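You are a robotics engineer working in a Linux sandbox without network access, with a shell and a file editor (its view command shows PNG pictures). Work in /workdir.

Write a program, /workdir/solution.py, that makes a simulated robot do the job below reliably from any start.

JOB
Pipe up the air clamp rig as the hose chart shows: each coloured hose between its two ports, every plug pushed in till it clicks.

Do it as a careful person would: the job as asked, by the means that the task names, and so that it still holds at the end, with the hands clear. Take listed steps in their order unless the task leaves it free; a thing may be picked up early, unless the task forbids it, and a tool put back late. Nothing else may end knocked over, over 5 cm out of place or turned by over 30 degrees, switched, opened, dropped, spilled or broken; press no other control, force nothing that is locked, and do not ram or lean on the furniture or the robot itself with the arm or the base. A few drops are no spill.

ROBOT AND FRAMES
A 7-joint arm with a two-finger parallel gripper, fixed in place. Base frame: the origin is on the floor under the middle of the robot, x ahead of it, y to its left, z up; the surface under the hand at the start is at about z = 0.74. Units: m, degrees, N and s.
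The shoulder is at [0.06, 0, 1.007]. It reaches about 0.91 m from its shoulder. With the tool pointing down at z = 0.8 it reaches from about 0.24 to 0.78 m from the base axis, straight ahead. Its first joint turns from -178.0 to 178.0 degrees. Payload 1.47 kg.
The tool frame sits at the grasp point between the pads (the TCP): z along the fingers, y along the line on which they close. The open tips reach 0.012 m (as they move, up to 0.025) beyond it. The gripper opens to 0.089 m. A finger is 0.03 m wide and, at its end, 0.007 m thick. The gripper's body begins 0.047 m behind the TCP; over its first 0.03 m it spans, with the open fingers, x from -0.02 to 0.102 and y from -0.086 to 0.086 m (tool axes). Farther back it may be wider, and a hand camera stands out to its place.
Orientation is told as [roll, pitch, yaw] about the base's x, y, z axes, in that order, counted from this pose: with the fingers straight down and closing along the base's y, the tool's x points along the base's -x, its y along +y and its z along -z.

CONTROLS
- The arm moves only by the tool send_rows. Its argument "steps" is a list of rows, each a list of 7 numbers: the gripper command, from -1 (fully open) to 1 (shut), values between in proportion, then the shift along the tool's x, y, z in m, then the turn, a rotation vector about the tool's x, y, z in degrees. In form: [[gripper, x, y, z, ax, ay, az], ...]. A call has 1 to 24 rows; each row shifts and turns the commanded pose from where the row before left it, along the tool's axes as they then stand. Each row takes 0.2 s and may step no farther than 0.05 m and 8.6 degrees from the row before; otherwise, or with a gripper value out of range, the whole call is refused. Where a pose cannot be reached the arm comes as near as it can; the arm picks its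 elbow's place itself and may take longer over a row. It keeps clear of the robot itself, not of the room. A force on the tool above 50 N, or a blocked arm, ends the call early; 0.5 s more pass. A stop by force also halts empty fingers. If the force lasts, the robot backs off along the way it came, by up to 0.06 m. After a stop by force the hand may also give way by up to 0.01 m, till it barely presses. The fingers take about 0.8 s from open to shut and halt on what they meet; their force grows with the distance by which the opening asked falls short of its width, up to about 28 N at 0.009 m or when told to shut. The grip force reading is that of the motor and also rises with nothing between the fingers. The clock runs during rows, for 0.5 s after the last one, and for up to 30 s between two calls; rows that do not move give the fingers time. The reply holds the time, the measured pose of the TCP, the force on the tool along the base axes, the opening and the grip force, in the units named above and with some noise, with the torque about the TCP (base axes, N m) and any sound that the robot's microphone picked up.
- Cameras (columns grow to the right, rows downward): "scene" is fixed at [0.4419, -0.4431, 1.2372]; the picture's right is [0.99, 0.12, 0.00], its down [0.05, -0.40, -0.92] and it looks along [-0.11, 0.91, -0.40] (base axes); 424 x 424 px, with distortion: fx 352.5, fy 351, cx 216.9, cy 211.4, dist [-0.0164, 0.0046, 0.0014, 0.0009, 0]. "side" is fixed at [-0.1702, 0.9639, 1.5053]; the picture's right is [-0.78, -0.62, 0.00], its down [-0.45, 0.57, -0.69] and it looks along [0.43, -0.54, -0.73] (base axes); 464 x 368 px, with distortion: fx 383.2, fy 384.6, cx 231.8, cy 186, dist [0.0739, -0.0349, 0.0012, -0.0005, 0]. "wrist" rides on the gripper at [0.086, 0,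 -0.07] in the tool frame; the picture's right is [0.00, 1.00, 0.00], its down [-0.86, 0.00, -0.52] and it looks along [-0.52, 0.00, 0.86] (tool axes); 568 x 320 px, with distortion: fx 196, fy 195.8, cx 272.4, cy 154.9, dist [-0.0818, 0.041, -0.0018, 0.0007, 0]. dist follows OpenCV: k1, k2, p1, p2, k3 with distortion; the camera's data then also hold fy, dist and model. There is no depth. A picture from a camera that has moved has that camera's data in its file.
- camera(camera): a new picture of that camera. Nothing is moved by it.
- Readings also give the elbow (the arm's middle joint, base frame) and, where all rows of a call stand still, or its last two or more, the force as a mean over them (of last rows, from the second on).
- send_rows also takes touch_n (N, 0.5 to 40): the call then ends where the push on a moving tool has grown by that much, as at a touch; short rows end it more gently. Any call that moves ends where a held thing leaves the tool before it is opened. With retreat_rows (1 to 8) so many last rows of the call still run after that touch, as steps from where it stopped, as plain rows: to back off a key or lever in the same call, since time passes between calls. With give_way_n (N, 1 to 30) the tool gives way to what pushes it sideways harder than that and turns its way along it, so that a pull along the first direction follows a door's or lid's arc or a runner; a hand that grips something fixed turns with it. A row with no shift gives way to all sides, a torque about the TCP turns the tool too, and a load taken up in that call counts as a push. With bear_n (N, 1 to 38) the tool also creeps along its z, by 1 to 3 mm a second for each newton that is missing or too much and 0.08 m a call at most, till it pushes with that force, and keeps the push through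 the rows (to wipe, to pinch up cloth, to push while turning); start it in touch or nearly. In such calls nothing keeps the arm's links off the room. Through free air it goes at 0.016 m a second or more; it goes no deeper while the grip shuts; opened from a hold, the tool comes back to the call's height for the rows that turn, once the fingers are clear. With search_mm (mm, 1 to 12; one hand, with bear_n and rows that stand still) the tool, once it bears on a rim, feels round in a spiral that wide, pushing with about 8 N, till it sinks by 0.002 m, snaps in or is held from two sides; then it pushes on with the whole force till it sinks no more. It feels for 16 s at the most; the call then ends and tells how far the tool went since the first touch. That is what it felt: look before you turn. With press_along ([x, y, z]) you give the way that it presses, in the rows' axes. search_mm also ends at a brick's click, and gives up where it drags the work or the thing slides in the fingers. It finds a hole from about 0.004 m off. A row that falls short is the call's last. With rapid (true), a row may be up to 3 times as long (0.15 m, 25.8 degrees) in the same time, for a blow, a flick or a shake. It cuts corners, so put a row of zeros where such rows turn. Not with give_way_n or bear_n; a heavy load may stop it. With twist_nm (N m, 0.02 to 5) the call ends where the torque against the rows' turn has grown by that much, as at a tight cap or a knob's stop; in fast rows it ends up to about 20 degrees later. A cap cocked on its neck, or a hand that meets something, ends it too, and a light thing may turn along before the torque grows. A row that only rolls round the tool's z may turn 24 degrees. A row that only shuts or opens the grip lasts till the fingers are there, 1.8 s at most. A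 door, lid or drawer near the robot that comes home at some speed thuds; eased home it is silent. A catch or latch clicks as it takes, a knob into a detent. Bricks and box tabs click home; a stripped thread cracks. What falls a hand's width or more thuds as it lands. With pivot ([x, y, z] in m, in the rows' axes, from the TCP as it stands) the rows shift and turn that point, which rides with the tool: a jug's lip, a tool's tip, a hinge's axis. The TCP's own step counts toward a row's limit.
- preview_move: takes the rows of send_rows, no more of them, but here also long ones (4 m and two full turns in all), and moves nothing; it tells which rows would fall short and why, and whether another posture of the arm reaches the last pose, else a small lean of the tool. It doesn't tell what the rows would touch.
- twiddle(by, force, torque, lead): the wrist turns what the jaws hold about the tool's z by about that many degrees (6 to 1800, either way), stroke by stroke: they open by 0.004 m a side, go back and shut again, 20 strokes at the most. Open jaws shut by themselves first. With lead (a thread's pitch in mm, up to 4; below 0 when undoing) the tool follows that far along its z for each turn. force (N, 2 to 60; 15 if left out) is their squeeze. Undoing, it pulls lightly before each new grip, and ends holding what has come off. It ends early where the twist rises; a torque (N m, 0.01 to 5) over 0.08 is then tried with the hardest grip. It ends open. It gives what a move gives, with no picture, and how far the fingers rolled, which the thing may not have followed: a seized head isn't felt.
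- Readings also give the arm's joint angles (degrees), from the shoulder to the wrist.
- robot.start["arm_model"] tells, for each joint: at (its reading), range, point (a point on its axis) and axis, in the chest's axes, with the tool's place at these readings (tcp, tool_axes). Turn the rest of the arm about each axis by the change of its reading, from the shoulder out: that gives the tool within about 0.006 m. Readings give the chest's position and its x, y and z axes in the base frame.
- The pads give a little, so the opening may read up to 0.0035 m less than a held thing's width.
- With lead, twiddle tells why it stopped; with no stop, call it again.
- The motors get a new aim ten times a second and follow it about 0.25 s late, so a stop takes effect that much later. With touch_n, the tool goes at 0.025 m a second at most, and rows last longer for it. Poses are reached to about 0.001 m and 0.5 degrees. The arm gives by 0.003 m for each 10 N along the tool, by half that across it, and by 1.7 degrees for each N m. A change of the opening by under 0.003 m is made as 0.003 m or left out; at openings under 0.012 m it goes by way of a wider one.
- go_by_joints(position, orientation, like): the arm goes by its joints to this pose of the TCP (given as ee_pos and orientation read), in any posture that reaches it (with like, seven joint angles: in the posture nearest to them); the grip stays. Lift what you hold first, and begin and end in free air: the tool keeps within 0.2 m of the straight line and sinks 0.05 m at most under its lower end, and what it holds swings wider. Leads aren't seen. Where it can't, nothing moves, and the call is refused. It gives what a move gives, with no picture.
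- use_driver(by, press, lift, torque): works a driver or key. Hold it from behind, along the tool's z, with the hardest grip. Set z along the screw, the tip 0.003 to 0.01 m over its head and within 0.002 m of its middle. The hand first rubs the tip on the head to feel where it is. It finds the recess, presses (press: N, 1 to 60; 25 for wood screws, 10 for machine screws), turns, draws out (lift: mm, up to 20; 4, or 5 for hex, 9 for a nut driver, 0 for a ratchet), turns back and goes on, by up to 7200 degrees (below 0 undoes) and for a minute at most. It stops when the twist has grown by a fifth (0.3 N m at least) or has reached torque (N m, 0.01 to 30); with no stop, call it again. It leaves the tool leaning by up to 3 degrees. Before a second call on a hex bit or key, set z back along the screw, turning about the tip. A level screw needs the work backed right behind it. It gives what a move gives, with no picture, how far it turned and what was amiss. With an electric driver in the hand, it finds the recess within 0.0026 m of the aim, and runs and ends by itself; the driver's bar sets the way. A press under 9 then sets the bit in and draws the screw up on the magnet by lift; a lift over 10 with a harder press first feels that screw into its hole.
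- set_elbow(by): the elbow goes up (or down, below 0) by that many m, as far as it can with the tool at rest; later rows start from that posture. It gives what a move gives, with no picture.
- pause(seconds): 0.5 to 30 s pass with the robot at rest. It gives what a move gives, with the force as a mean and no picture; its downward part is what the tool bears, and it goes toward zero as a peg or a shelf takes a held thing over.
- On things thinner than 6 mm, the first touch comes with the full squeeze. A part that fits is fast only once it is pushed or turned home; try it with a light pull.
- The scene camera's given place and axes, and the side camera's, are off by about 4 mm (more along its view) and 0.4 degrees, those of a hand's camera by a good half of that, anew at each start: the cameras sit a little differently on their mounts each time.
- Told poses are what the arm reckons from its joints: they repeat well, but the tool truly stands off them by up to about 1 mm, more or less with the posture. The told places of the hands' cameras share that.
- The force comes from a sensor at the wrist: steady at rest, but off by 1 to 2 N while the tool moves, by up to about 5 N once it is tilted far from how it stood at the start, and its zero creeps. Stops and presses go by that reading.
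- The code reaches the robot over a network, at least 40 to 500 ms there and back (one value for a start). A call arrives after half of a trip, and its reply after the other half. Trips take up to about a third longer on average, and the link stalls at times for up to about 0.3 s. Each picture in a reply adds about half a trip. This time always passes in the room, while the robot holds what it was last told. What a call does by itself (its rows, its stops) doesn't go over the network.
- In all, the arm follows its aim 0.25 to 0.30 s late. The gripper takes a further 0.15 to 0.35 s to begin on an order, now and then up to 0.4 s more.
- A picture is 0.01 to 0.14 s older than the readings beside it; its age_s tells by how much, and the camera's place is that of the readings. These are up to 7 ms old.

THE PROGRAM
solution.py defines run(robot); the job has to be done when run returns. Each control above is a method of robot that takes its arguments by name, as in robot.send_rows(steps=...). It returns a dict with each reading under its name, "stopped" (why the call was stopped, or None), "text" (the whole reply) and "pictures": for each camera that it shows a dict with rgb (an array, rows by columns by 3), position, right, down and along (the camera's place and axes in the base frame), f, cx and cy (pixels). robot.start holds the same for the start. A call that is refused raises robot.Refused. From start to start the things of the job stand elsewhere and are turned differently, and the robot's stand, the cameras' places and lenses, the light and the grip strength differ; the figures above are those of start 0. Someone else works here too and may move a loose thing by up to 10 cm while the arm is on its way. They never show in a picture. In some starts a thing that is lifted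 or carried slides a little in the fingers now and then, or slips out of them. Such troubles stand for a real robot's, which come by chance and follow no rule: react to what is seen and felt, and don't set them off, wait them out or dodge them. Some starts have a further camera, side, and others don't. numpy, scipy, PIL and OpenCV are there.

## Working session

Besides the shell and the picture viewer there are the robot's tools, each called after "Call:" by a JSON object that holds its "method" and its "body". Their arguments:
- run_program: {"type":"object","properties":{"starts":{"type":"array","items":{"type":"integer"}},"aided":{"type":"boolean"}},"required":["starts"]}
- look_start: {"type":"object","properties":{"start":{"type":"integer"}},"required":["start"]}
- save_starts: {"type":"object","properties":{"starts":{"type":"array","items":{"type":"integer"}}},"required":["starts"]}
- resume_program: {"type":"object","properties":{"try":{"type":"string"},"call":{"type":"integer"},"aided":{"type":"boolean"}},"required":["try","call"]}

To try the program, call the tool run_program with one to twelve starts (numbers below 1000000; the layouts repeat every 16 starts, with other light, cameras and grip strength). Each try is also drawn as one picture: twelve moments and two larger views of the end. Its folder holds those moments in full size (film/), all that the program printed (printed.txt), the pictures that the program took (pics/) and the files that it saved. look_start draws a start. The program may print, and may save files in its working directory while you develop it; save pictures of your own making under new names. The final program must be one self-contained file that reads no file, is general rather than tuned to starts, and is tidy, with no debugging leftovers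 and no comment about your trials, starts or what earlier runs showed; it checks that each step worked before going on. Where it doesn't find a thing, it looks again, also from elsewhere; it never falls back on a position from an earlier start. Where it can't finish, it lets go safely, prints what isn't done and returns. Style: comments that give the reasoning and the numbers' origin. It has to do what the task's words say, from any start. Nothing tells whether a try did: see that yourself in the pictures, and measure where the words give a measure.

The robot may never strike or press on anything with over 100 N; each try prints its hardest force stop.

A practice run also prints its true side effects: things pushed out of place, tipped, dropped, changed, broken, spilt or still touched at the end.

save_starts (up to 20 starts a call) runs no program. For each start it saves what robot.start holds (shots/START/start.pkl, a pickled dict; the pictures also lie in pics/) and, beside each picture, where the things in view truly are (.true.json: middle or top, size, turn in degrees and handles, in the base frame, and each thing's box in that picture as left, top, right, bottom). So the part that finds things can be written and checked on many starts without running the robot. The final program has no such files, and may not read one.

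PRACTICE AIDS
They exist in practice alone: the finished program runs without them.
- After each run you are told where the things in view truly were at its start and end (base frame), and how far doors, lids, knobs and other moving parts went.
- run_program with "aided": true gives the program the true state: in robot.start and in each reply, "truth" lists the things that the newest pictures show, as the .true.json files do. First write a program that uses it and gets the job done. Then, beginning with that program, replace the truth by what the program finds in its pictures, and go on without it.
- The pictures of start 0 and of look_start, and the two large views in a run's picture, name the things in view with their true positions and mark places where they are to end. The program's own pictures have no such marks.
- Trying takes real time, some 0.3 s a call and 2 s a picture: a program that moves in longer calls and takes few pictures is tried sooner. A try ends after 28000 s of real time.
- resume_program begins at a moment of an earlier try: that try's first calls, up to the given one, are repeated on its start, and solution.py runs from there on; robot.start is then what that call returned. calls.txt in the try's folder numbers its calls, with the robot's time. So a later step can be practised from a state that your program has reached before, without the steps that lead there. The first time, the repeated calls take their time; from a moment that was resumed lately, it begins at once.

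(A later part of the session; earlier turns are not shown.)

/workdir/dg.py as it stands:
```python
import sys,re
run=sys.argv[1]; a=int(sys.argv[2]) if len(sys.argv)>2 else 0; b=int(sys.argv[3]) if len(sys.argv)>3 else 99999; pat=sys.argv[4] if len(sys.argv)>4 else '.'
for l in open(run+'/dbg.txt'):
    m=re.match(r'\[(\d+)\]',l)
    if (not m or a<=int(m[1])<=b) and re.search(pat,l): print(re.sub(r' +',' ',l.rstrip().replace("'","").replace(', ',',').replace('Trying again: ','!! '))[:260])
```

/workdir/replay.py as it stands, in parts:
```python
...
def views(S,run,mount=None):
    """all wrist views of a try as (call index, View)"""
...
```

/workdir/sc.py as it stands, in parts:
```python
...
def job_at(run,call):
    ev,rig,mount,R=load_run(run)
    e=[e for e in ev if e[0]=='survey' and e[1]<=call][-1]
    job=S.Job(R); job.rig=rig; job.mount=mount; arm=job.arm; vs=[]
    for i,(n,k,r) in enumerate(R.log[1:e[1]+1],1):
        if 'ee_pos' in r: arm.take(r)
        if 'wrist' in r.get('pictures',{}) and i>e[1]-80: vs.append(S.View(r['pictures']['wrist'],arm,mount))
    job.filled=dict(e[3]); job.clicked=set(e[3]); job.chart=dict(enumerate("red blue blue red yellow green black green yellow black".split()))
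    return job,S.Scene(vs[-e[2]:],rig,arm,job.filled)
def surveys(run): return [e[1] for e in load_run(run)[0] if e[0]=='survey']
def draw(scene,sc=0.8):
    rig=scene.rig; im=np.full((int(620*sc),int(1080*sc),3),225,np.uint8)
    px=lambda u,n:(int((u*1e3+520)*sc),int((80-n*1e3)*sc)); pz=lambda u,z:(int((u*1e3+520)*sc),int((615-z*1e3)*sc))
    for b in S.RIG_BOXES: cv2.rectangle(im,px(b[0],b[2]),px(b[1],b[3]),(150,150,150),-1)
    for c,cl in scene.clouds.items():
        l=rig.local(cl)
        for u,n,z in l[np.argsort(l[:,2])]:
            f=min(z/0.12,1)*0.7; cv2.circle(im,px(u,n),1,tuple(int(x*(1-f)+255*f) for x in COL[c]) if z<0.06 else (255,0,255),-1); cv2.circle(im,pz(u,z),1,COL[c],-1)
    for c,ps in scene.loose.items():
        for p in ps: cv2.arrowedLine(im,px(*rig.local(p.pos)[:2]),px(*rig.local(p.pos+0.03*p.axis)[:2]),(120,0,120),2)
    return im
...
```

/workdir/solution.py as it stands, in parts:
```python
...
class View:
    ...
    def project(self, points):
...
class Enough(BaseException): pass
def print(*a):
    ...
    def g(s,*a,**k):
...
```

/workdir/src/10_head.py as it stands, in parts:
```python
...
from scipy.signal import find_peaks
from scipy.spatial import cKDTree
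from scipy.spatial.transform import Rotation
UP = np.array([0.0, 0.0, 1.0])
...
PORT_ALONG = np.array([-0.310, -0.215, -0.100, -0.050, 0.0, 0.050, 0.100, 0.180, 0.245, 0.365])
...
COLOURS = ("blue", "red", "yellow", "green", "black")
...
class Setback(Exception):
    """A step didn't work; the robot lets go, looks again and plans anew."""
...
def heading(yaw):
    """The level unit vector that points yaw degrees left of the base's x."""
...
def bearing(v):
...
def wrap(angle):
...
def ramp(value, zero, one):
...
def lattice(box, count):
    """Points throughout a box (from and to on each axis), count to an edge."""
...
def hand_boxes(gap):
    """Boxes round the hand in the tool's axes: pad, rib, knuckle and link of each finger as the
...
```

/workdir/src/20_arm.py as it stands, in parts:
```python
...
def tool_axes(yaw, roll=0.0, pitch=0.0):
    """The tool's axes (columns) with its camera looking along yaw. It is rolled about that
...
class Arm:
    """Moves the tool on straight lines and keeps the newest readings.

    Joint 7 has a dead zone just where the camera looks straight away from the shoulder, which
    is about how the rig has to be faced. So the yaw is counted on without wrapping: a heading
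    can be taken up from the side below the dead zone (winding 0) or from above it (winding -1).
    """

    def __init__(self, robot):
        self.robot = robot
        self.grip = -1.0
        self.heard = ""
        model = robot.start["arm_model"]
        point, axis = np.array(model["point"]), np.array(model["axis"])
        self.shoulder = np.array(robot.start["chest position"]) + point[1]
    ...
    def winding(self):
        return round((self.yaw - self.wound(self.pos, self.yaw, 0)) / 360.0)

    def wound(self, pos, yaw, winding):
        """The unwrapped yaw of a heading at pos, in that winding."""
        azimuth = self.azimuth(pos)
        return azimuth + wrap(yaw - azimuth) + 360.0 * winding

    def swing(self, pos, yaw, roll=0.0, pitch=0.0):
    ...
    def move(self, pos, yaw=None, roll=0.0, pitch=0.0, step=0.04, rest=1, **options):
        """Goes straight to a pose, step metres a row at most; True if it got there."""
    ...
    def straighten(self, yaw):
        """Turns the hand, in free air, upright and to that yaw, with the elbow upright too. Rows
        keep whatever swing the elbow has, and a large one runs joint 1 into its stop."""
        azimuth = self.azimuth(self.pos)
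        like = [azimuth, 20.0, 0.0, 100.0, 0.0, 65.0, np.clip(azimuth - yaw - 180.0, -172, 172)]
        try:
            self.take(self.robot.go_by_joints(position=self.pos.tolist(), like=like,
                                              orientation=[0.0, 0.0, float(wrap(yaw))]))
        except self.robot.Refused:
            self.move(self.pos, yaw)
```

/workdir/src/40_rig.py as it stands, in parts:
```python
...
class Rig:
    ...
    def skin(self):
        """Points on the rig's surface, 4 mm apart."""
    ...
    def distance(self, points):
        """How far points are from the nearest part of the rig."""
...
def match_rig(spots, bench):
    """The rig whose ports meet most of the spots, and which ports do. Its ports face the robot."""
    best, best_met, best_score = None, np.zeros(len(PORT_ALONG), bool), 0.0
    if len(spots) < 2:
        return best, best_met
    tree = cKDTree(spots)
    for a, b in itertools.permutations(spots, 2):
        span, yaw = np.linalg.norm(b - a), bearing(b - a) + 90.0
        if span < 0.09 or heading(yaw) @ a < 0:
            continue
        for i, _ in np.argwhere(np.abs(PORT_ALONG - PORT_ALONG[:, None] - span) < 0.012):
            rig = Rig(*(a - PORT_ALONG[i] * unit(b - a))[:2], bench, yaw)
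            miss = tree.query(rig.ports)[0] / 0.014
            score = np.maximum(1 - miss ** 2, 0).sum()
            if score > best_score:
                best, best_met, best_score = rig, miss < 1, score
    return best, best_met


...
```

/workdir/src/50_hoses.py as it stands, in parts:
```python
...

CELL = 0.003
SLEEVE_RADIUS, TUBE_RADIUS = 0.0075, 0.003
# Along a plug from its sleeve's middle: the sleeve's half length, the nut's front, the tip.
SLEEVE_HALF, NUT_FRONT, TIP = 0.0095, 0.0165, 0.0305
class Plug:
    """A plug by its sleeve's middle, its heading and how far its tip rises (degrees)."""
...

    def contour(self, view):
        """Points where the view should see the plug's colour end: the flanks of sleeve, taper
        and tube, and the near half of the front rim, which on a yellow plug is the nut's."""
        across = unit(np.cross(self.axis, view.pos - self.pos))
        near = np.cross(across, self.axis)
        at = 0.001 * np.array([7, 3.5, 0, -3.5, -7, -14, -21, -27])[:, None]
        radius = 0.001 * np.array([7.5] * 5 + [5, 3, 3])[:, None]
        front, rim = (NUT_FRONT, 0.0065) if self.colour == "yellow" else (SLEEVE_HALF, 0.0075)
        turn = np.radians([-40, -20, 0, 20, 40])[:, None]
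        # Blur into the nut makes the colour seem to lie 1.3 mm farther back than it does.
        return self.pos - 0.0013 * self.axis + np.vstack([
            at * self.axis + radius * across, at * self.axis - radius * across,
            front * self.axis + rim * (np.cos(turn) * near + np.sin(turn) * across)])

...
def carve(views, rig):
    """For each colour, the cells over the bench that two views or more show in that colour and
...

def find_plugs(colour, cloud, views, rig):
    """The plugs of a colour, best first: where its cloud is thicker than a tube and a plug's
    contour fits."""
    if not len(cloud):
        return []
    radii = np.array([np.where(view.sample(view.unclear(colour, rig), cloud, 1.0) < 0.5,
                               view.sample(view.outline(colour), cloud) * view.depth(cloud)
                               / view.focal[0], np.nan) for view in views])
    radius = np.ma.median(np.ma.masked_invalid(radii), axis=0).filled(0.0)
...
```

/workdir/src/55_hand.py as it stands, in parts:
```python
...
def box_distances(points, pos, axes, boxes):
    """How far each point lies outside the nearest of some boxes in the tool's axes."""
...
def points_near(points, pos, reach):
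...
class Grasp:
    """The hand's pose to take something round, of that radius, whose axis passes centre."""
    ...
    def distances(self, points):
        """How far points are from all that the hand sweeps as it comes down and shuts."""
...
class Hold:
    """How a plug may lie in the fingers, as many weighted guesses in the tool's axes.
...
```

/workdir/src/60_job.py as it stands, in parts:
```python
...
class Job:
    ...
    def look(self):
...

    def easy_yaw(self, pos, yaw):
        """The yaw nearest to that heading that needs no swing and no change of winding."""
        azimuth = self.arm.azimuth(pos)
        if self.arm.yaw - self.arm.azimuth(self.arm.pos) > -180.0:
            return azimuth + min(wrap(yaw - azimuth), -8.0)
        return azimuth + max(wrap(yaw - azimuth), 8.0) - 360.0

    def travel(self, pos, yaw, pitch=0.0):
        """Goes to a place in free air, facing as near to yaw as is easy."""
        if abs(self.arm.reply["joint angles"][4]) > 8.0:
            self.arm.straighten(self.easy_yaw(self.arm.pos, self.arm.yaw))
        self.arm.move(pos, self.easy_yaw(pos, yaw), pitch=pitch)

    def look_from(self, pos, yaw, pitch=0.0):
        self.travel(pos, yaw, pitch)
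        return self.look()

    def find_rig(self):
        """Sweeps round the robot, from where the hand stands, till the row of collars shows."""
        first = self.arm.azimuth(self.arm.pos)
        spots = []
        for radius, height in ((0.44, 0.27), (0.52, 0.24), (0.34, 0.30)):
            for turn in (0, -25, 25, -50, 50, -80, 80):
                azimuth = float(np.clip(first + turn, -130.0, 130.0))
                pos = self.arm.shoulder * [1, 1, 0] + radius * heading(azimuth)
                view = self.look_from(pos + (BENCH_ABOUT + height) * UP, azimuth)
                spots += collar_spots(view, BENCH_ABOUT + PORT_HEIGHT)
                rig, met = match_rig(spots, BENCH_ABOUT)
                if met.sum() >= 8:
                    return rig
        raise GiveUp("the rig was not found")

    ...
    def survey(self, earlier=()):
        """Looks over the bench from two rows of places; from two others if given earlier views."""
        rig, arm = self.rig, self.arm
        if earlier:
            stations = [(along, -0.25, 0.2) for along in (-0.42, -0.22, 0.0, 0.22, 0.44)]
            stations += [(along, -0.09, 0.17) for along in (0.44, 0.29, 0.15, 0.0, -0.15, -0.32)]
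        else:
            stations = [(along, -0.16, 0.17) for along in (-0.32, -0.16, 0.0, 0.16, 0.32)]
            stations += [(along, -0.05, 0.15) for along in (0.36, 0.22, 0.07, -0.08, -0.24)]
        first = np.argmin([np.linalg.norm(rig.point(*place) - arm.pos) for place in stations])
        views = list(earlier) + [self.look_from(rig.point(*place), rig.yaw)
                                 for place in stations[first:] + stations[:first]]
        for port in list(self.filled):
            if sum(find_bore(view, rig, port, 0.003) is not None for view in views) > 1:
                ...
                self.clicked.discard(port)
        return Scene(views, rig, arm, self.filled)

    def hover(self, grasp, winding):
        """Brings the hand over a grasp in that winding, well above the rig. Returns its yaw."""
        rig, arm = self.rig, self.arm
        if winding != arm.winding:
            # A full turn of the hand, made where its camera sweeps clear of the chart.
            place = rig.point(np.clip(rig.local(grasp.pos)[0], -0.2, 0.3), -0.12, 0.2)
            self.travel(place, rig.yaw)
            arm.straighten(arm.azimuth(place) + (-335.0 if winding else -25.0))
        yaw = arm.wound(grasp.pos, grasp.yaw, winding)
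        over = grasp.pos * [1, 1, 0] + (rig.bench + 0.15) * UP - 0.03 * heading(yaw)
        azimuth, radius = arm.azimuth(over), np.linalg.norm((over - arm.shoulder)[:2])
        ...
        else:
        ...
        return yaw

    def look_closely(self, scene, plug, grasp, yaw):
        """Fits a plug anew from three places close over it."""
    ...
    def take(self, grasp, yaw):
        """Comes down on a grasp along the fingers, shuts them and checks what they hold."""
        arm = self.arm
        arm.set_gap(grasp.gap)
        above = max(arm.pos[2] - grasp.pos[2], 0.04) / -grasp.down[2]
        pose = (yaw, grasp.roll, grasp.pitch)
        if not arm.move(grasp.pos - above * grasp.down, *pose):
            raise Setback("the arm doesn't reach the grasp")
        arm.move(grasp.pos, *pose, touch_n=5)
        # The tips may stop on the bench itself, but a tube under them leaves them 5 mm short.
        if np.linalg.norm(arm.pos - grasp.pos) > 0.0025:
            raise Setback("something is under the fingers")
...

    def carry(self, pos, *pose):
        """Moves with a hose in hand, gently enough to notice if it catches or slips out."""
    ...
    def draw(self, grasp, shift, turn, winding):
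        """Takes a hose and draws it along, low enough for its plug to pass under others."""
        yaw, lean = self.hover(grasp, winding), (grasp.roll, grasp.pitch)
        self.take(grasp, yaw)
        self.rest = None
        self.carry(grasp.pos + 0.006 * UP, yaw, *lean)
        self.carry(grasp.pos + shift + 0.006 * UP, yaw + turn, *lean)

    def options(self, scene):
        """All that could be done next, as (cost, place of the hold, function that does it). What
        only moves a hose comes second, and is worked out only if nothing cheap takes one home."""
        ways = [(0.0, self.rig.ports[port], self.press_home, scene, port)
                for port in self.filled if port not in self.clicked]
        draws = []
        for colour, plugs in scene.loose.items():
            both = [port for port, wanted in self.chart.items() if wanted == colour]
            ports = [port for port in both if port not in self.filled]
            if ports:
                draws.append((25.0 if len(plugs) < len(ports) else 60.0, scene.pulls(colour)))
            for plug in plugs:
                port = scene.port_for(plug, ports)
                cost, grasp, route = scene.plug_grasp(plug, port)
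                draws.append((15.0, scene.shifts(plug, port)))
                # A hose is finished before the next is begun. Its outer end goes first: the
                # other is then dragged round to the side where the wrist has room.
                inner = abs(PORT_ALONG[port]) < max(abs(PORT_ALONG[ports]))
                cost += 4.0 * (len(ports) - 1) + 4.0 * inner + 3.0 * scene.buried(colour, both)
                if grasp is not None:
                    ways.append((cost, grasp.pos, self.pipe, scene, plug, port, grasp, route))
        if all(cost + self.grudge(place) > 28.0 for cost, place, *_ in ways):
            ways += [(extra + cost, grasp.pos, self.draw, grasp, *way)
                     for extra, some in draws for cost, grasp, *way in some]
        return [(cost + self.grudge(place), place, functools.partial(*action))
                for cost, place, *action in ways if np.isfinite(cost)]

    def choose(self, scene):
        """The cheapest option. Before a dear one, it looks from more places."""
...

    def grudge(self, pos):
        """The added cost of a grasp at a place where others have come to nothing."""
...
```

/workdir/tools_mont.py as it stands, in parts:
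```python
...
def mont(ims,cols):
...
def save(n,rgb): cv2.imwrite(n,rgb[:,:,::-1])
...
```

```bash
cd /workdir && cp -r src src_013 && python - <<'E'
def sub(p,pairs):
    s=open(p).read()
    for a,b in pairs:
        assert s.count(a)==1,(p,a,s.count(a))
        s=s.replace(a,b)
    open(p,'w').write(s)
sub('src/10_head.py',[("from scipy.spatial import cKDTree","from scipy.sparse.csgraph import dijkstra\nfrom scipy.spatial import cKDTree, distance_matrix")])
sub('src/20_arm.py',[("""        return round((self.yaw - self.wound(self.pos, self.yaw, 0)) / 360.0)

    def wound(self, pos, yaw, winding):
        \"\"\"The unwrapped yaw of a heading at pos, in that winding.\"\"\"
        azimuth = self.azimuth(pos)
        return azimuth + wrap(yaw - azimuth) + 360.0 * winding
""","""        return 0 if self.yaw > self.azimuth(self.pos) - 180.0 else -1

    def easy_yaw(self, pos, yaw):
        \"\"\"The nearest yaw that keeps joint 7 within 172 degrees with the elbow upright.\"\"\"
        return float(np.clip(yaw, self.azimuth(pos) - 352.0, self.azimuth(pos) - 8.0))
"""),
("""    is about how the rig has to be faced. So the yaw is counted on without wrapping: a heading
    can be taken up from the side below the dead zone (winding 0) or from above it (winding -1).
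""","""    is about how the rig has to be faced. So the yaw is counted on without wrapping: a heading
    can be taken up as it is, below the dead zone (winding 0), or 360 degrees less (winding -1).
"""),
("""        azimuth = self.azimuth(self.pos)
        like = [azimuth, 20.0, 0.0, 100.0, 0.0, 65.0, np.clip(azimuth - yaw - 180.0, -172, 172)]
""","""        azimuth, yaw = self.azimuth(self.pos), self.easy_yaw(self.pos, yaw)
        like = [azimuth, 20.0, 0.0, 100.0, 0.0, 65.0, azimuth - yaw - 180.0]
""")])
sub('src/40_rig.py',[("np.linalg.norm(b - a), bearing(b - a) + 90.0","np.linalg.norm(b - a), wrap(bearing(b - a) + 90.0)")])
sub('src/50_hoses.py',[("""    def contour(self, view):""","""    def bulk(self):
        \"\"\"Points that fill the plug out, if each is taken to be as thick as the tube.\"\"\"
        across = 0.0045 * heading(self.yaw + 90.0)
        spine = self.pos + np.arange(-0.008, TIP, 0.004)[:, None] * self.axis
        return np.vstack([spine, spine[:6] + across, spine[:6] - across])

    def contour(self, view):"""),
("""def find_plugs(colour""","""def centre_line(cloud):
    \"\"\"Points along the middle of a cloud, about 4 mm apart. A cloud's own thickness says little:
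    black comes out thin, and views from above leave all of them too tall.\"\"\"
    squash = np.array([1.0, 1.0, 0.5])
    tree, points, line = cKDTree(cloud * squash), cloud, np.zeros((0, 3))
    for _ in range(2):
        points = [cloud[tree.query_ball_point(point * squash, 0.009)].mean(0) for point in points]
    for point in points:
        if np.all(np.linalg.norm((line - point) * squash, axis=1) > CELL):
            line = np.vstack([line, point])
    return line


def find_plugs(colour""")])
E
cat > src/57_scene.py <<'E'
# ------------------------------------------------------------------------------- the planning

CROWDED = 5.0  # mm of hose in the hand's way; a tube across one finger's tip makes 12


class Scene:
    """What a round of pictures shows, and which holds are to be had in it."""

    def __init__(self, views, rig, arm, chart, filled):
        self.views, self.rig, self.arm = views, rig, arm
        self.clouds = carve(views, rig)
        self.lines = {colour: centre_line(cloud) for colour, cloud in self.clouds.items()}
        homes = rig.ports - NUT_FRONT * rig.inward
        self.solid = np.vstack([rig.skin()] + [
            homes[port] + lattice((-0.0075, 0.0075, -0.016, 0.016, -0.006, 0.006), 6) @ rig.axes
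            for port in filled])
        self.ports, self.free, self.ends, self.loose = {}, {}, {}, {}
        for colour in COLOURS:
            self.ports[colour] = [port for port in chart if chart[port] == colour]
            free = self.free[colour] = [port for port in self.ports[colour] if port not in filled]
            self.ends[colour] = [homes[port] for port in self.ports[colour] if port in filled]
            plugs = find_plugs(colour, self.clouds[colour], views, rig) if free else []
            self.loose[colour] = [self.unwound(plug) for plug in plugs if all(
                np.linalg.norm(plug.pos - homes[port]) > 0.018 for port in filled)][:len(free)]
        self.lacks = [name for name in COLOURS if len(self.loose[name]) < len(self.free[name])]

    def side(self, colour):
        """1 if a hose has yet to reach the right one of its ports, -1 the left one, 0 both."""
        return sum(1 if port == max(self.ports[colour]) else -1 for port in self.free[colour])

    def unwound(self, plug):
        """Counts a plug's yaw so that turning it to face the rig bends its hose into a plain U."""
        usual = self.rig.yaw - 90.0 * self.side(plug.colour)
        plug.yaw = usual + wrap(plug.yaw - usual)
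        return plug

    def known(self, colour):
        return [plug.pos for plug in self.loose[colour]] + self.ends[colour]

    def last_seen(self, colour):
        """A stand-in for a plug that doesn't show, or None: the far end of its hose's line."""
        line = self.lines[colour]
        if len(line) < 10:
            return None
        # Gaps of up to 40 mm, as under another hose, are bridged, though at three times their width.
        steps = distance_matrix(line, line)
        steps = np.where(steps < 0.01, steps, 3.0 * steps) * (steps < 0.04)
        start = np.linalg.norm(line - (self.known(colour) + [line.mean(0)])[0], axis=1).argmin()
        along = np.nan_to_num(dijkstra(steps, indices=start), posinf=0.0)
        end, before = line[along.argmax()], line[np.abs(along - along.max() + 0.04).argmin()]
        return self.unwound(Plug(colour, end, bearing(end - before)))

    @remembered
    def others(self, colour):
        """The centre lines and loose plugs of all hoses but that one."""
        return np.vstack([points for name in COLOURS if name != colour for points in
                          [self.lines[name]] + [plug.bulk() for plug in self.loose[name]]])

    def crowding(self, grasp, hoses):
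        """How many mm of hose are in a grasp's way; inf if something rigid is. A tube that the
        finger only grazes rolls aside."""
        if np.any(grasp.distances(points_near(self.solid, grasp.pos, 0.12)) < 0.002):
            return np.inf
        clearance = grasp.distances(points_near(hoses, grasp.pos, 0.12)) - TUBE_RADIUS
        return 4.0 * ramp(clearance, 0.0005, -0.002).sum()

    def covering(self, plug, hoses):
        """How many mm of hose lie over a plug's nose, where they would be lifted with it."""
        box = (-TIP - 0.002, 0.0, -0.007, 0.007, -1.0, -0.003)
        axes = tool_axes(plug.yaw, 0, -plug.rise)
        return 4.0 * np.sum(box_distances(hoses, plug.pos, axes, [box]) < 0)

    def swing(self, grasp, winding):
        """The elbow's swing for a grasp and for the way down to it."""
        return max(self.arm.swing(pos, grasp.yaw + 360.0 * winding, grasp.roll, grasp.pitch)
                   for pos in (grasp.pos, grasp.pos - 0.06 * grasp.down))

    @remembered
    def port_swing(self, port, winding, roll):
        yaw = self.rig.yaw + 360.0 * winding
        pos = self.rig.ports[port] - 0.012 * self.rig.inward - 0.019 * tool_axes(yaw, roll)[:, 2]
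        return self.arm.swing(pos, yaw, roll)

    def effort(self, swing, winding):
        return (swing / 15.0) ** 2 + 0.5 * (winding != self.arm.winding) if swing < 58.0 else np.inf

    def route(self, grasp, port):
        """The cost, winding and roll of the easiest way for the arm from a grasp to a port. The
        winding can't change with a hose in the hand. A roll about the plug's axis leans the
        wrist towards the shoulder, which brings far ports within reach."""
        routes = []
        for winding in (0, -1):
            pick = self.swing(grasp, winding) if grasp else 0.0
            routes += [(self.effort(max(pick, self.port_swing(port, winding, roll)), winding)
                        + abs(roll) / 15.0, winding, roll) for roll in (0.0, 15.0, -15.0)]
        return min(routes)

    @remembered
    def plug_grasps(self, plug):
        """The ways to take a plug by its sleeve, as (cost, grasp), the cheapest first."""
        own = self.lines[plug.colour]
        hoses = np.vstack([self.others(plug.colour),
                           own[np.linalg.norm(own - plug.pos, axis=1) > 0.04]])
        covering, ways = self.covering(plug, hoses), []
        # The pads are 30 mm wide: 4.5 mm behind the sleeve's middle, they hold all of it and
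        # stay 6 mm short of the collar when it is home.
        for back, slack, roll, lean in itertools.product(
                (0.0045, 0.010), (0.006, 0.003), (0.0, 8.0, -8.0), (0.0, 5.0, 10.0)):
            pitch = float(np.clip(-plug.rise * (abs(plug.rise) > 4.0), -25.0, 0.0)) - lean
            grasp = Grasp(self.rig, plug.pos - back * plug.axis, SLEEVE_RADIUS, plug.yaw, slack,
                          roll, pitch)
            if grasp.bite > 0.0025 and -28.0 < plug.rise + pitch < 10.0:
                crowding = self.crowding(grasp, hoses) + covering
                cost = (back - 0.0045) * 200 + (0.006 - slack) * 200 + abs(roll) / 3 + lean / 4
                ways.append((cost + crowding + 30.0 * (crowding > CROWDED), grasp))
        return sorted((way for way in ways if np.isfinite(way[0])), key=lambda way: way[0])

    def plug_grasp(self, plug, port):
        """The cost of the best grasp of a plug that is meant for a port, the grasp, its route."""
        best = (np.inf, None, None)
        for cost, grasp in self.plug_grasps(plug):
            if cost < best[0]:
                route = self.route(grasp, port)
                best = min(best, (cost + route[0], grasp, route), key=lambda way: way[0])
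        return best

    def buried(self, colour):
        """How many other loose plugs a hose would hang over or fence in, once between its ports.
        It hangs in about half an ellipse, 0.19 m deep; the fingers need 0.03 m more."""
        left, right = PORT_ALONG[self.ports[colour]]
        places = [self.rig.local(plug.pos) for name, plugs in self.loose.items() if name != colour
                  for plug in plugs]
        return sum(((along - (left + right) / 2) / ((right - left) / 2 + 0.03)) ** 2
                   + (inward / 0.22) ** 2 < 1.0 for along, inward, _ in places)

    def port_for(self, plug):
        """Which of its hose's free ports a plug is for: left to left, so that no loop forms."""
        mates = [other for other in self.loose[plug.colour] if other is not plug]
        rest = mates[0].pos if mates else self.lines[plug.colour].mean(0)
        right = np.cross(plug.axis + sum(mate.axis for mate in mates), UP)
        return self.free[plug.colour][0 if (rest - plug.pos) @ right > 0 else -1]

    @remembered
    def tube_grasps(self, colour):
        """Free grasps on a hose's tube, 12 mm apart, each facing more or less towards the rig."""
        line, cloud, grasps = self.lines[colour], self.clouds[colour], []
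        taken = np.zeros(len(line), bool)
        for k, point in enumerate(line):
            if taken[k] or any(np.linalg.norm(point - pos) < 0.031 for pos in self.known(colour)):
                continue
            away = np.linalg.norm(line - point, axis=1)
            taken |= away < 0.012
            piece = (line[away < 0.02] - line[away < 0.02].mean(0))[:, :2]
            spread, directions = np.linalg.eigh(piece.T @ piece)
            if len(piece) < 6 or spread[1] < 12 * spread[0]:
                continue
            yaw = self.rig.yaw + (bearing(directions[:, 1]) - self.rig.yaw + 90.0) % 180.0 - 90.0
            # The cloud is too tall, so the tube is taken to lie at its foot.
            foot = np.percentile(cloud[np.linalg.norm(cloud - point, axis=1) < 0.02, 2], 10)
            grasp = Grasp(self.rig, np.r_[point[:2], max(foot, self.rig.bench + TUBE_RADIUS)],
                          TUBE_RADIUS, yaw, 0.006)
            if self.crowding(grasp, np.vstack([self.others(colour), line[away > 0.03]])) < CROWDED:
                grasps.append(grasp)
        return grasps

    def drawing(self, colour, grasp, shift, turn):
        """The cost of drawing a hose along by a shift and a turn, and the winding for it."""
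        end = Grasp(self.rig, grasp.centre + shift, grasp.width / 2, grasp.yaw + turn, 0.0,
                    grasp.roll, grasp.pitch)
        cost, winding = min(
            (self.effort(max(self.swing(grasp, winding), self.swing(end, winding)), winding),
             winding) for winding in (0, -1))
        return cost / 2 + 0.1 * self.crowding(end, self.others(colour)), winding

    def prospect(self, plug, port):
        """What it would cost to take a plug to its port if it were laid there."""
        # It won't land just there, so the fingers get 12 mm a side to spare.
        grasp = Grasp(self.rig, plug.pos, SLEEVE_RADIUS, plug.yaw, 0.012)
        hoses = self.others(plug.colour)
        crowding = self.crowding(grasp, hoses) + self.covering(plug, hoses)
        # Without a route, it would have to be drawn once more.
        return (min(self.route(grasp, port)[0], 20.0) + min(0.3 * crowding, 25.0)
                + 20.0 * ramp(self.rig.distance(plug.pos + TIP * plug.axis), 0.015, 0.0))

    def strain(self, colour, hold, tail, end):
        """The cost of leaving a hose held at one place, with tail metres of it running on to its
        plug at another. It is springy: drawn out far from a seated end, its U opens and throws
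        the plug off the bench."""
        depth = -self.rig.local(np.array([hold, end]))[:, 1]
        if not self.ends[colour]:
            return 200.0 * np.maximum(depth - [0.28, 0.22], 0.0).sum()
        taut = np.linalg.norm(hold - self.ends[colour][0]) - 0.75 * (HOSE_LENGTH - tail)
        return 400.0 * np.maximum(np.r_[depth - [0.23, 0.17], taut], 0.0).sum()

    def shifts(self, plug):
        """Ways to draw a plug that can't go to its port to where it can, by its sleeve or its
        tube: each with its cost, grasp, shift, turn and winding."""
        rig, colour, port = self.rig, plug.colour, self.port_for(plug)
        holds = [(2.0, grasp) for grasp in self.tube_grasps(colour)]
        if plug in self.loose[colour]:
            holds += [(cost, grasp) for cost, grasp in self.plug_grasps(plug) if cost < 25.0
                      and np.isfinite(self.drawing(colour, grasp, 0.0, 0.0)[0])][:1]
        # Facing straight away from the shoulder, a plug can be taken in either winding. It is
        # turned 10 degrees past that, as its hose turns it back a little.
        facing = self.arm.azimuth(plug.pos) - plug.yaw
        facing = float(np.clip(facing + 10.0 * np.sign(facing), -70.0, 70.0))
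        for cost, grasp in holds:
            lever = (plug.pos - grasp.centre) * [1, 1, 0]
            tail = np.linalg.norm(lever)
            # Held near the plug, the hose steers it. From farther back on its leg it can tow
            # or shove it, and from elsewhere at best stir it. Its spring takes some of that back.
            if tail > 0.13 or lever @ plug.axis < 0.8 * tail:
                ways, turns, follows, cost = (0, 50, -50), (0.0,), 0.4, cost + 25.0
            elif tail > 0.06:
                ways, turns, follows = (0, 25, -25, 180, 160, -160), (0.0,), 0.8
            else:
                ways, turns, follows = range(-150, 181, 30), (0.0, facing), 0.8
            for way, far, turn in itertools.product(ways, (0.04, 0.06, 0.09), turns):
                shift = -far * heading(bearing(lever) + way)
                effort, winding = self.drawing(colour, grasp, shift, turn)
                if np.isfinite(effort):
                    pos = grasp.centre + follows * shift + tail * heading(bearing(lever) + turn)
                    pos[2] = rig.bench + SLEEVE_RADIUS
                    then = (self.prospect(Plug(colour, pos, plug.yaw + turn), port)
                            + self.strain(colour, grasp.centre + shift, tail, pos))
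                    yield (cost + effort + then + 40.0 * tail + 10.0 * far + abs(way) / 60.0,
                           grasp, shift, turn, winding)

    def fetches(self, end):
        """Ways to bring back a hose that runs off the bench's front edge: its tube is lifted
        there and swung in towards its free port, so that the tail comes round in a U."""
        rig = self.rig
        side = self.side(end.colour) or np.sign(PORT_ALONG[self.port_for(end)]
                                                - rig.local(end.pos)[0])
        shift = 0.1 * rig.inward + 0.1 * side * rig.along + 0.06 * UP
        for grasp in self.tube_grasps(end.colour):
            turn = float(np.clip(wrap(rig.yaw - 60.0 * side - end.yaw), -130.0, 130.0))
            effort, winding = self.drawing(end.colour, grasp, shift, turn)
            away = np.linalg.norm(grasp.centre - end.pos)
            yield effort + 200.0 * abs(away - 0.04), grasp, shift, turn, winding

    def headroom(self, colour, start, goal, yaws):
        """The least height of the TCP at which the hand and a held plug pass over everything
        from start to goal, by 8 mm."""
        points = np.vstack([self.solid, self.others(colour) + TUBE_RADIUS * UP])
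        boxes = np.array(hand_boxes(0.03) + [(-0.037, 0.03, -0.008, 0.008, 0.0, 0.027)])
        height = self.rig.bench
        for share in np.linspace(0, 1, int(np.linalg.norm(goal - start) / 0.015) + 2):
            pos, yaw = start + share * (goal - start), yaws[0] + share * (yaws[1] - yaws[0])
            near = points_near(points, pos, 0.14)
            local = ((near - pos) @ tool_axes(yaw))[:, None, :2]
            under = np.all((local > boxes[:, 0:4:2] - 0.006) & (local < boxes[:, 1:4:2] + 0.006), -1)
            height = np.max((near[:, 2:] + boxes[:, 5] + 0.008)[under], initial=height)
        return height


E
python - <<'E'
def sub(p,pairs):
    s=open(p).read()
    for a,b in pairs:
        assert s.count(a)==1,(p,a,s.count(a))
        s=s.replace(a,b)
    open(p,'w').write(s)
sub('/workdir/src/50_hoses.py',[("CELL = 0.003\n","CELL = 0.003\nHOSE_LENGTH = 0.42\n")])
s=open('/workdir/src/60_job.py').read()
a=s.index("    def easy_yaw"); b=s.index("    def find_rig")
s=s[:a]+'''    def travel(self, pos, yaw, pitch=0.0):
        """Goes to a place in free air, facing as near to yaw as is easy."""
        arm = self.arm
        if abs(arm.reply["joint angles"][4]) > 8.0:
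            arm.straighten(arm.yaw)
        arm.move(pos, arm.easy_yaw(pos, yaw), pitch=pitch)

    def look_from(self, pos, yaw, pitch=0.0):
        self.travel(pos, yaw + 360.0 * self.arm.winding, pitch)
        return self.look()

'''+s[b:]
a=s.index("    def options"); b=s.index("    def choose")
s=s[:a]+'''    def options(self, scene):
        """All that could be done next, as (cost, place of the hold, function that does it). What
        only moves a hose comes second, and is worked out only if nothing cheap takes one home."""
        ways = [(0.0, self.rig.ports[port], self.press_home, scene, port)
                for port in self.filled if port not in self.clicked]
        draws = []
        for end in filter(None, map(scene.last_seen, scene.lacks)):
            off_bench = self.rig.local(end.pos)[1] < -0.26
            draws.append((25.0, scene.fetches(end) if off_bench else scene.shifts(end)))
        for plug in itertools.chain(*scene.loose.values()):
            draws.append((15.0, scene.shifts(plug)))
            port, free = scene.port_for(plug), scene.free[plug.colour]
            cost, grasp, route = scene.plug_grasp(plug, port)
            # A hose is finished before the next is begun. Its outer end goes first: the other
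            # is then dragged round to the side where the wrist has room.
            inner = abs(PORT_ALONG[port]) < max(abs(PORT_ALONG[free]))
            cost += 4.0 * (len(free) - 1) + 4.0 * inner + 3.0 * scene.buried(plug.colour)
            if grasp is not None:
                ways.append((cost, grasp.pos, self.pipe, scene, plug, port, grasp, route))
        if all(cost + self.grudge(place) > 28.0 for cost, place, *_ in ways):
            ways += [(extra + cost, grasp.pos, self.draw, grasp, *way)
                     for extra, some in draws for cost, grasp, *way in some]
        return [(cost + self.grudge(place), place, functools.partial(*action))
                for cost, place, *action in ways if np.isfinite(cost)]

'''+s[b:]
open('/workdir/src/60_job.py','w').write(s)
sub('/workdir/src/60_job.py',[
("Scene(views, rig, arm, self.filled)","Scene(views, rig, arm, self.chart, self.filled)"),
("""        if winding != arm.winding:
            # A full turn of the hand, made where its camera sweeps clear of the chart.
""","""        yaw = grasp.yaw + 360.0 * winding
        if abs(yaw - arm.yaw) > 150.0:
            # A large turn of the hand is made where its camera sweeps clear of the chart.
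"""),
("""            self.travel(place, rig.yaw)
            arm.straighten(arm.azimuth(place) + (-335.0 if winding else -25.0))
        yaw = arm.wound(grasp.pos, grasp.yaw, winding)
""","""            self.travel(place, arm.yaw)
            arm.straighten(np.clip(yaw, arm.azimuth(place) - 335.0, arm.azimuth(place) - 25.0))
"""),
("""        arm = self.arm
        plug = self.look_closely(scene, plug, grasp, self.hover(grasp, route[1]))
        _, grasp, route = scene.plug_grasp(plug, port)
        if grasp is None or route[1] != arm.winding:
            raise Setback(f"the {plug.colour} plug can't be taken as planned")
        _, winding, roll = route
        self.take(grasp, arm.wound(grasp.pos, grasp.yaw, winding))
        hold, yaw = Hold(plug, arm), arm.wound(self.rig.ports[port], self.rig.yaw, winding)
""","""        winding = route[1]
        plug = self.look_closely(scene, plug, grasp, self.hover(grasp, winding))
        _, grasp, route = scene.plug_grasp(plug, port)
        if grasp is None or route[1] != winding:
            raise Setback(f"the {plug.colour} plug can't be taken as planned")
        self.take(grasp, grasp.yaw + 360.0 * winding)
        hold, yaw, roll = Hold(plug, self.arm), self.rig.yaw + 360.0 * winding, route[2]
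"""),
('''        """Takes a hose and draws it along, low enough for its plug to pass under others."""
''','''        """Takes a hose and draws it along: at the shift's height, or else low enough for its
        plug to pass under others."""
'''),
("""        self.carry(grasp.pos + 0.006 * UP, yaw, *lean)
        self.carry(grasp.pos + shift + 0.006 * UP, yaw + turn, *lean)
""","""        self.carry(grasp.pos + (shift[2] + 0.006) * UP, yaw, *lean)
        self.carry(grasp.pos + shift + 0.006 * UP, yaw + turn, *lean)
        if shift[2] > 0.0:
            self.arm.shift(-0.7 * shift[2] * UP, touch_n=3)
"""),
])
sub('/workdir/sc.py',[("S.Scene(vs[-e[2]:],rig,arm,job.filled)","S.Scene(vs[-e[2]:],rig,arm,job.chart,job.filled)"),
("    for c,ps in scene.loose.items():","    for c,ln in scene.lines.items():\n        for u,n,z in rig.local(ln): im[px(u,n)[::-1]]=(255,255,255) if c!='yellow' else (0,0,0); im[pz(u,z)[::-1]]=(255,255,255) if c!='yellow' else (0,0,0)\n    for c,ps in list(scene.loose.items())+[(c,[p]) for c in scene.lacks for p in [scene.last_seen(c)] if p]:")])
E
./build.sh; time python t10.py 013_start2:312 013_start2:402 013_start2:511 013_start2:671 013_start2:723 013_start2:790; python sc.py 013_start2:312 013_start2:511 013_start2:723 013_start2:790
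```

```text
013_start2:312 4 0.2s
   10.0 pipe black [301, -82, 8] y2 r1 9 [301, -86, 26] y2 ro0 p-0 gap27 bite6.5 [ 0. -1.  0.]
   11.7 pipe green [136, -120, 7] y-13 r0 5 [135, -125, 26] y-13 ro0 p-0 gap27 bite5.5 [0.7 0.  0. ]
   44.6 pipe green [224, -136, 7] y-12 r0 7 [223, -140, 26] y-12 ro0 p-0 gap21 bite5.7 [ 0.1 -1.   0. ]
013_start2:402 3 0.1s
   14.6 pipe green [224, -136, 7] y-11 r-1 7 [226, -141, 28] y-11 ro8 p0 gap21 bite3.2 [ 0. -1.  0.]
   17.6 pipe green [136, -120, 7] y-13 r0 5 [134, -131, 27] y-13 ro0 p-5 gap21 bite4.0 [0.7 0.  0. ]
   45.1 pipe black [167, -121, 10] y47 r-8 6 [170, -124, 26] y47 ro0 p0 gap27 bite8.8 [ 0.3 -1.   0. ]
013_start2:511 1 0.1s
   8.9 pipe green [237, -131, 7] y-53 r0 7 [232, -132, 28] y-53 ro-8 p-0 gap21 bite2.8 [  1.5   0.  -15. ]
013_start2:671 1 0.0s
   4.9 pipe green [237, -130, 7] y-54 r1 7 [233, -133, 26] y-54 ro0 p-0 gap21 bite5.6 [  1.   0. -15.]
013_start2:723 12 0.1s
   25.7 draw [6, -244, 55] y17 ro0 p0 gap18 bite9.0 [100. 100.  60.] 93 -1
   28.6 draw [2, -227, 52] y7 ro0 p0 gap18 bite9.0 [100. 100.  60.] 93 -1
   28.8 draw [12, -259, 55] y26 ro0 p0 gap18 bite9.0 [100. 100.  60.] 93 -1
013_start2:790 13 0.1s
   28.4 draw [36, -291, 43] y50 ro0 p0 gap18 bite9.0 [100. 100.  60.] 71 -1
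   28.8 draw [59, -309, 26] y49 ro0 p0 gap18 bite8.4 [100. 100.  60.] 71 -1
   31.1 draw [28, -283, 50] y42 ro0 p0 gap18 bite9.0 [100. 100.  60.] 71 -1
real	0m48.486s
user	0m50.451s
sys	0m4.941s
```

View /workdir/v/a.png

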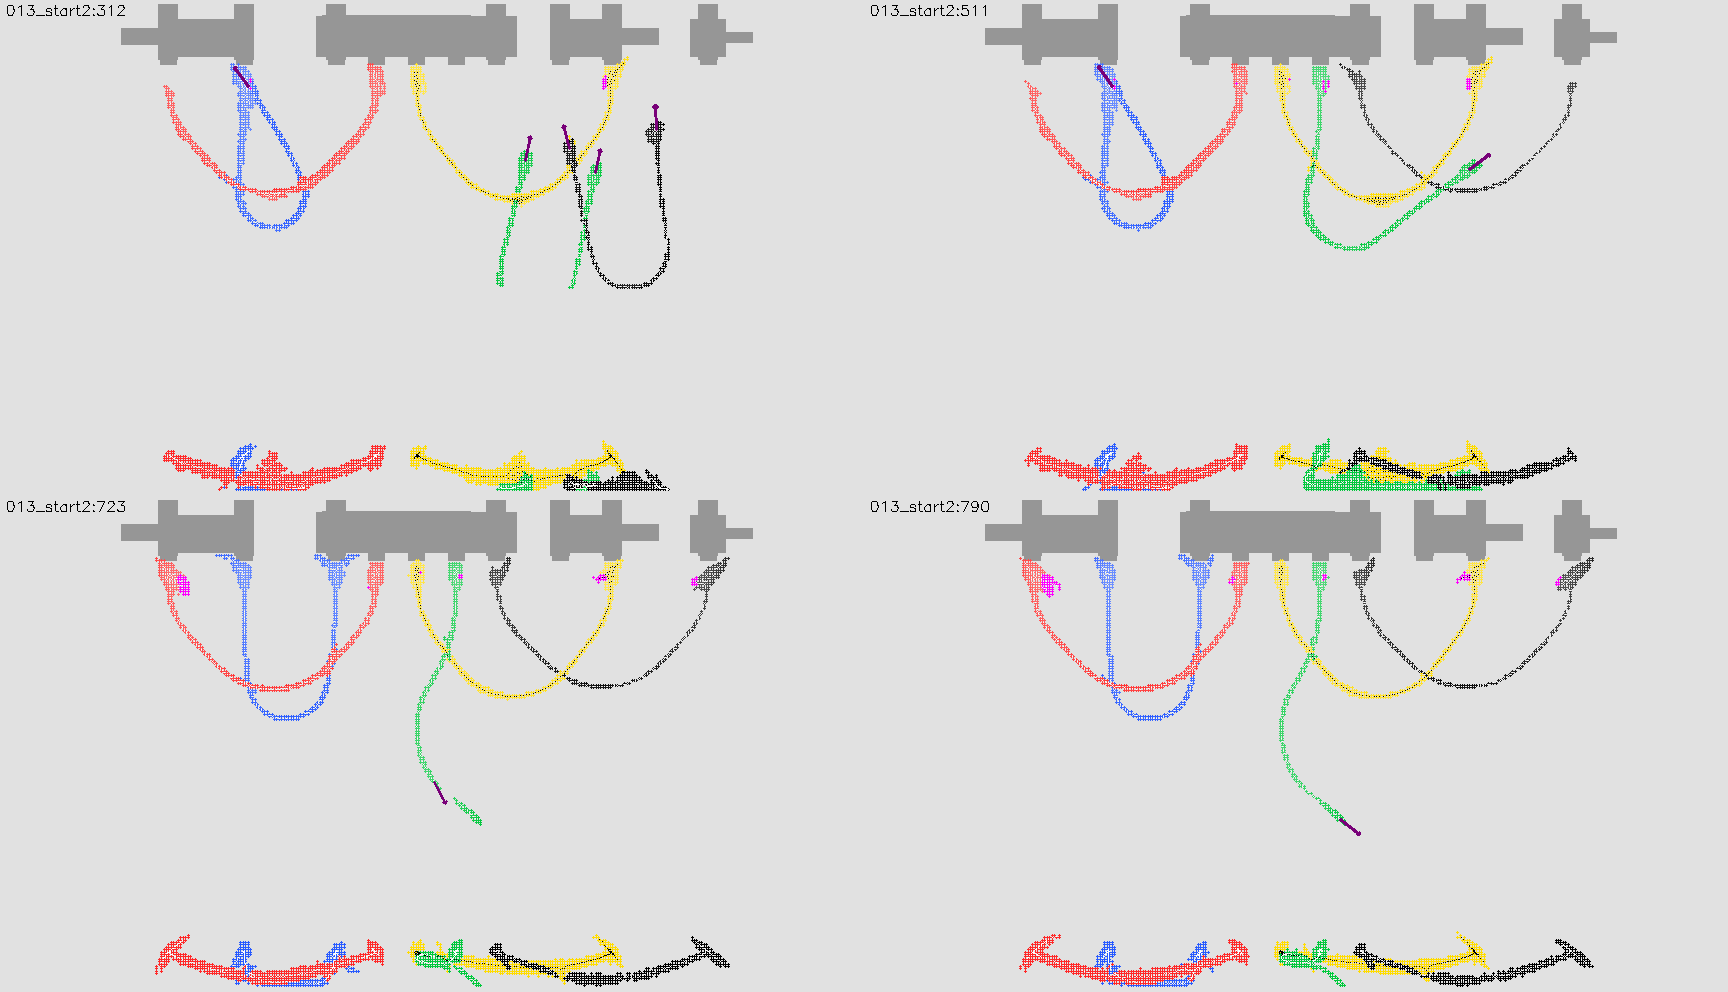

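```bash
cd /workdir && python dg.py runs/013_start2 511 565 | cut -c1-200; python lg.py runs/013_start2 519 524 x | cut -c1-200; cat > t17.py <<'E'
import sys,numpy as np,cv2
import solution as S, replay
from sc import *
run='runs/'+sys.argv[1]; job,scene=job_at(run,int(sys.argv[2])); rig=job.rig
o=sorted(job.options(scene),key=lambda o:o[0])[0]; g=[a for a in o[2].args if isinstance(a,S.Grasp)][0]
vs=[v for i,v in replay.views(S,run,job.mount) if int(sys.argv[2])<i<=int(sys.argv[3])]
ims=[]
for v in vs:
    im=cv2.resize(v.rgb,None,fx=3,fy=3,interpolation=cv2.INTER_CUBIC)
    for c,l in scene.lines.items():
        for p in v.project(l): cv2.circle(im,tuple(((p+0.5)*3).astype(int)),2,(255,255,255),-1)
    for b in S.hand_boxes(g.gap)[:2]:
        pts=np.array([(b[0],b[2],b[5]),(b[1],b[2],b[5]),(b[1],b[3],b[5]),(b[0],b[3],b[5])])@g.axes.T+g.pos
        cv2.polylines(im,[((v.project(pts)+0.5)*3).astype(np.int32)],True,(255,0,255))
    ims.append(im[0:760,500:1150])
save('v/a.png',mont(ims,3))
l=scene.others(o[2].args[1].colour); d=g.distances(l); k=np.argsort(d)[:6]; print((rig.local(l[k])*1e3).round(),d[k].round(4))
E
python t17.py 013_start2 511 523
```

```text
[511] SURVEY t=806 mem=815 cpu=63 blue [-209,-30,7] y34 r1 | green [236,-132,7] y-53 r0 MISSING []
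[511] options [(green,7,17.5)] best 17.5
[511] PIPE green [236,-132,7] y-53 r0 -> EJECTOR 3 [1.5,0.0,-15.0]
[521] close green [236,-132,7] y-53 r0 moved [-0.5 -0.1 0.8] ERR [-1.2 0.4 -0.7] 1 0
[521] take [232,-135,26] y-53 ro0 p-0 gap21 bite6.0
[524] >> !! something is under the fingers.
[551] SURVEY t=870 mem=815 cpu=68 blue [-209,-30,8] y34 r1 | green [236,-131,7] y-53 r0 MISSING []
[551] options [(green,7,27.8)] best 27.8
[551] PIPE green [236,-131,7] y-53 r0 -> EJECTOR 3 [1.0,0.0,-15.0]
[558] close green [235,-131,8] y-53 r-0 moved [-0.5 -0.1 0.7] ERR [-1.8 -0.2 0.5] 0 0
[558] take [232,-134,26] y-53 ro0 p0 gap21 bite6.2
[561] >> !! something is under the fingers.
[[ 233. -158.   14.]
 [ 229. -158.   13.]
 [ 237. -158.   14.]
 [ 209. -113.   31.]
 [ 207. -116.   31.]
 [ 212. -110.   32.]] [0.0013 0.0032 0.0035 0.0036 0.0039 0.0045]Traceback (most recent call last):
  File "/workdir/lg.py", line 9, in <module>
    o=r['orientation']
      ~^^^^^^^^^^^^^^^
KeyError: 'orientation'
```

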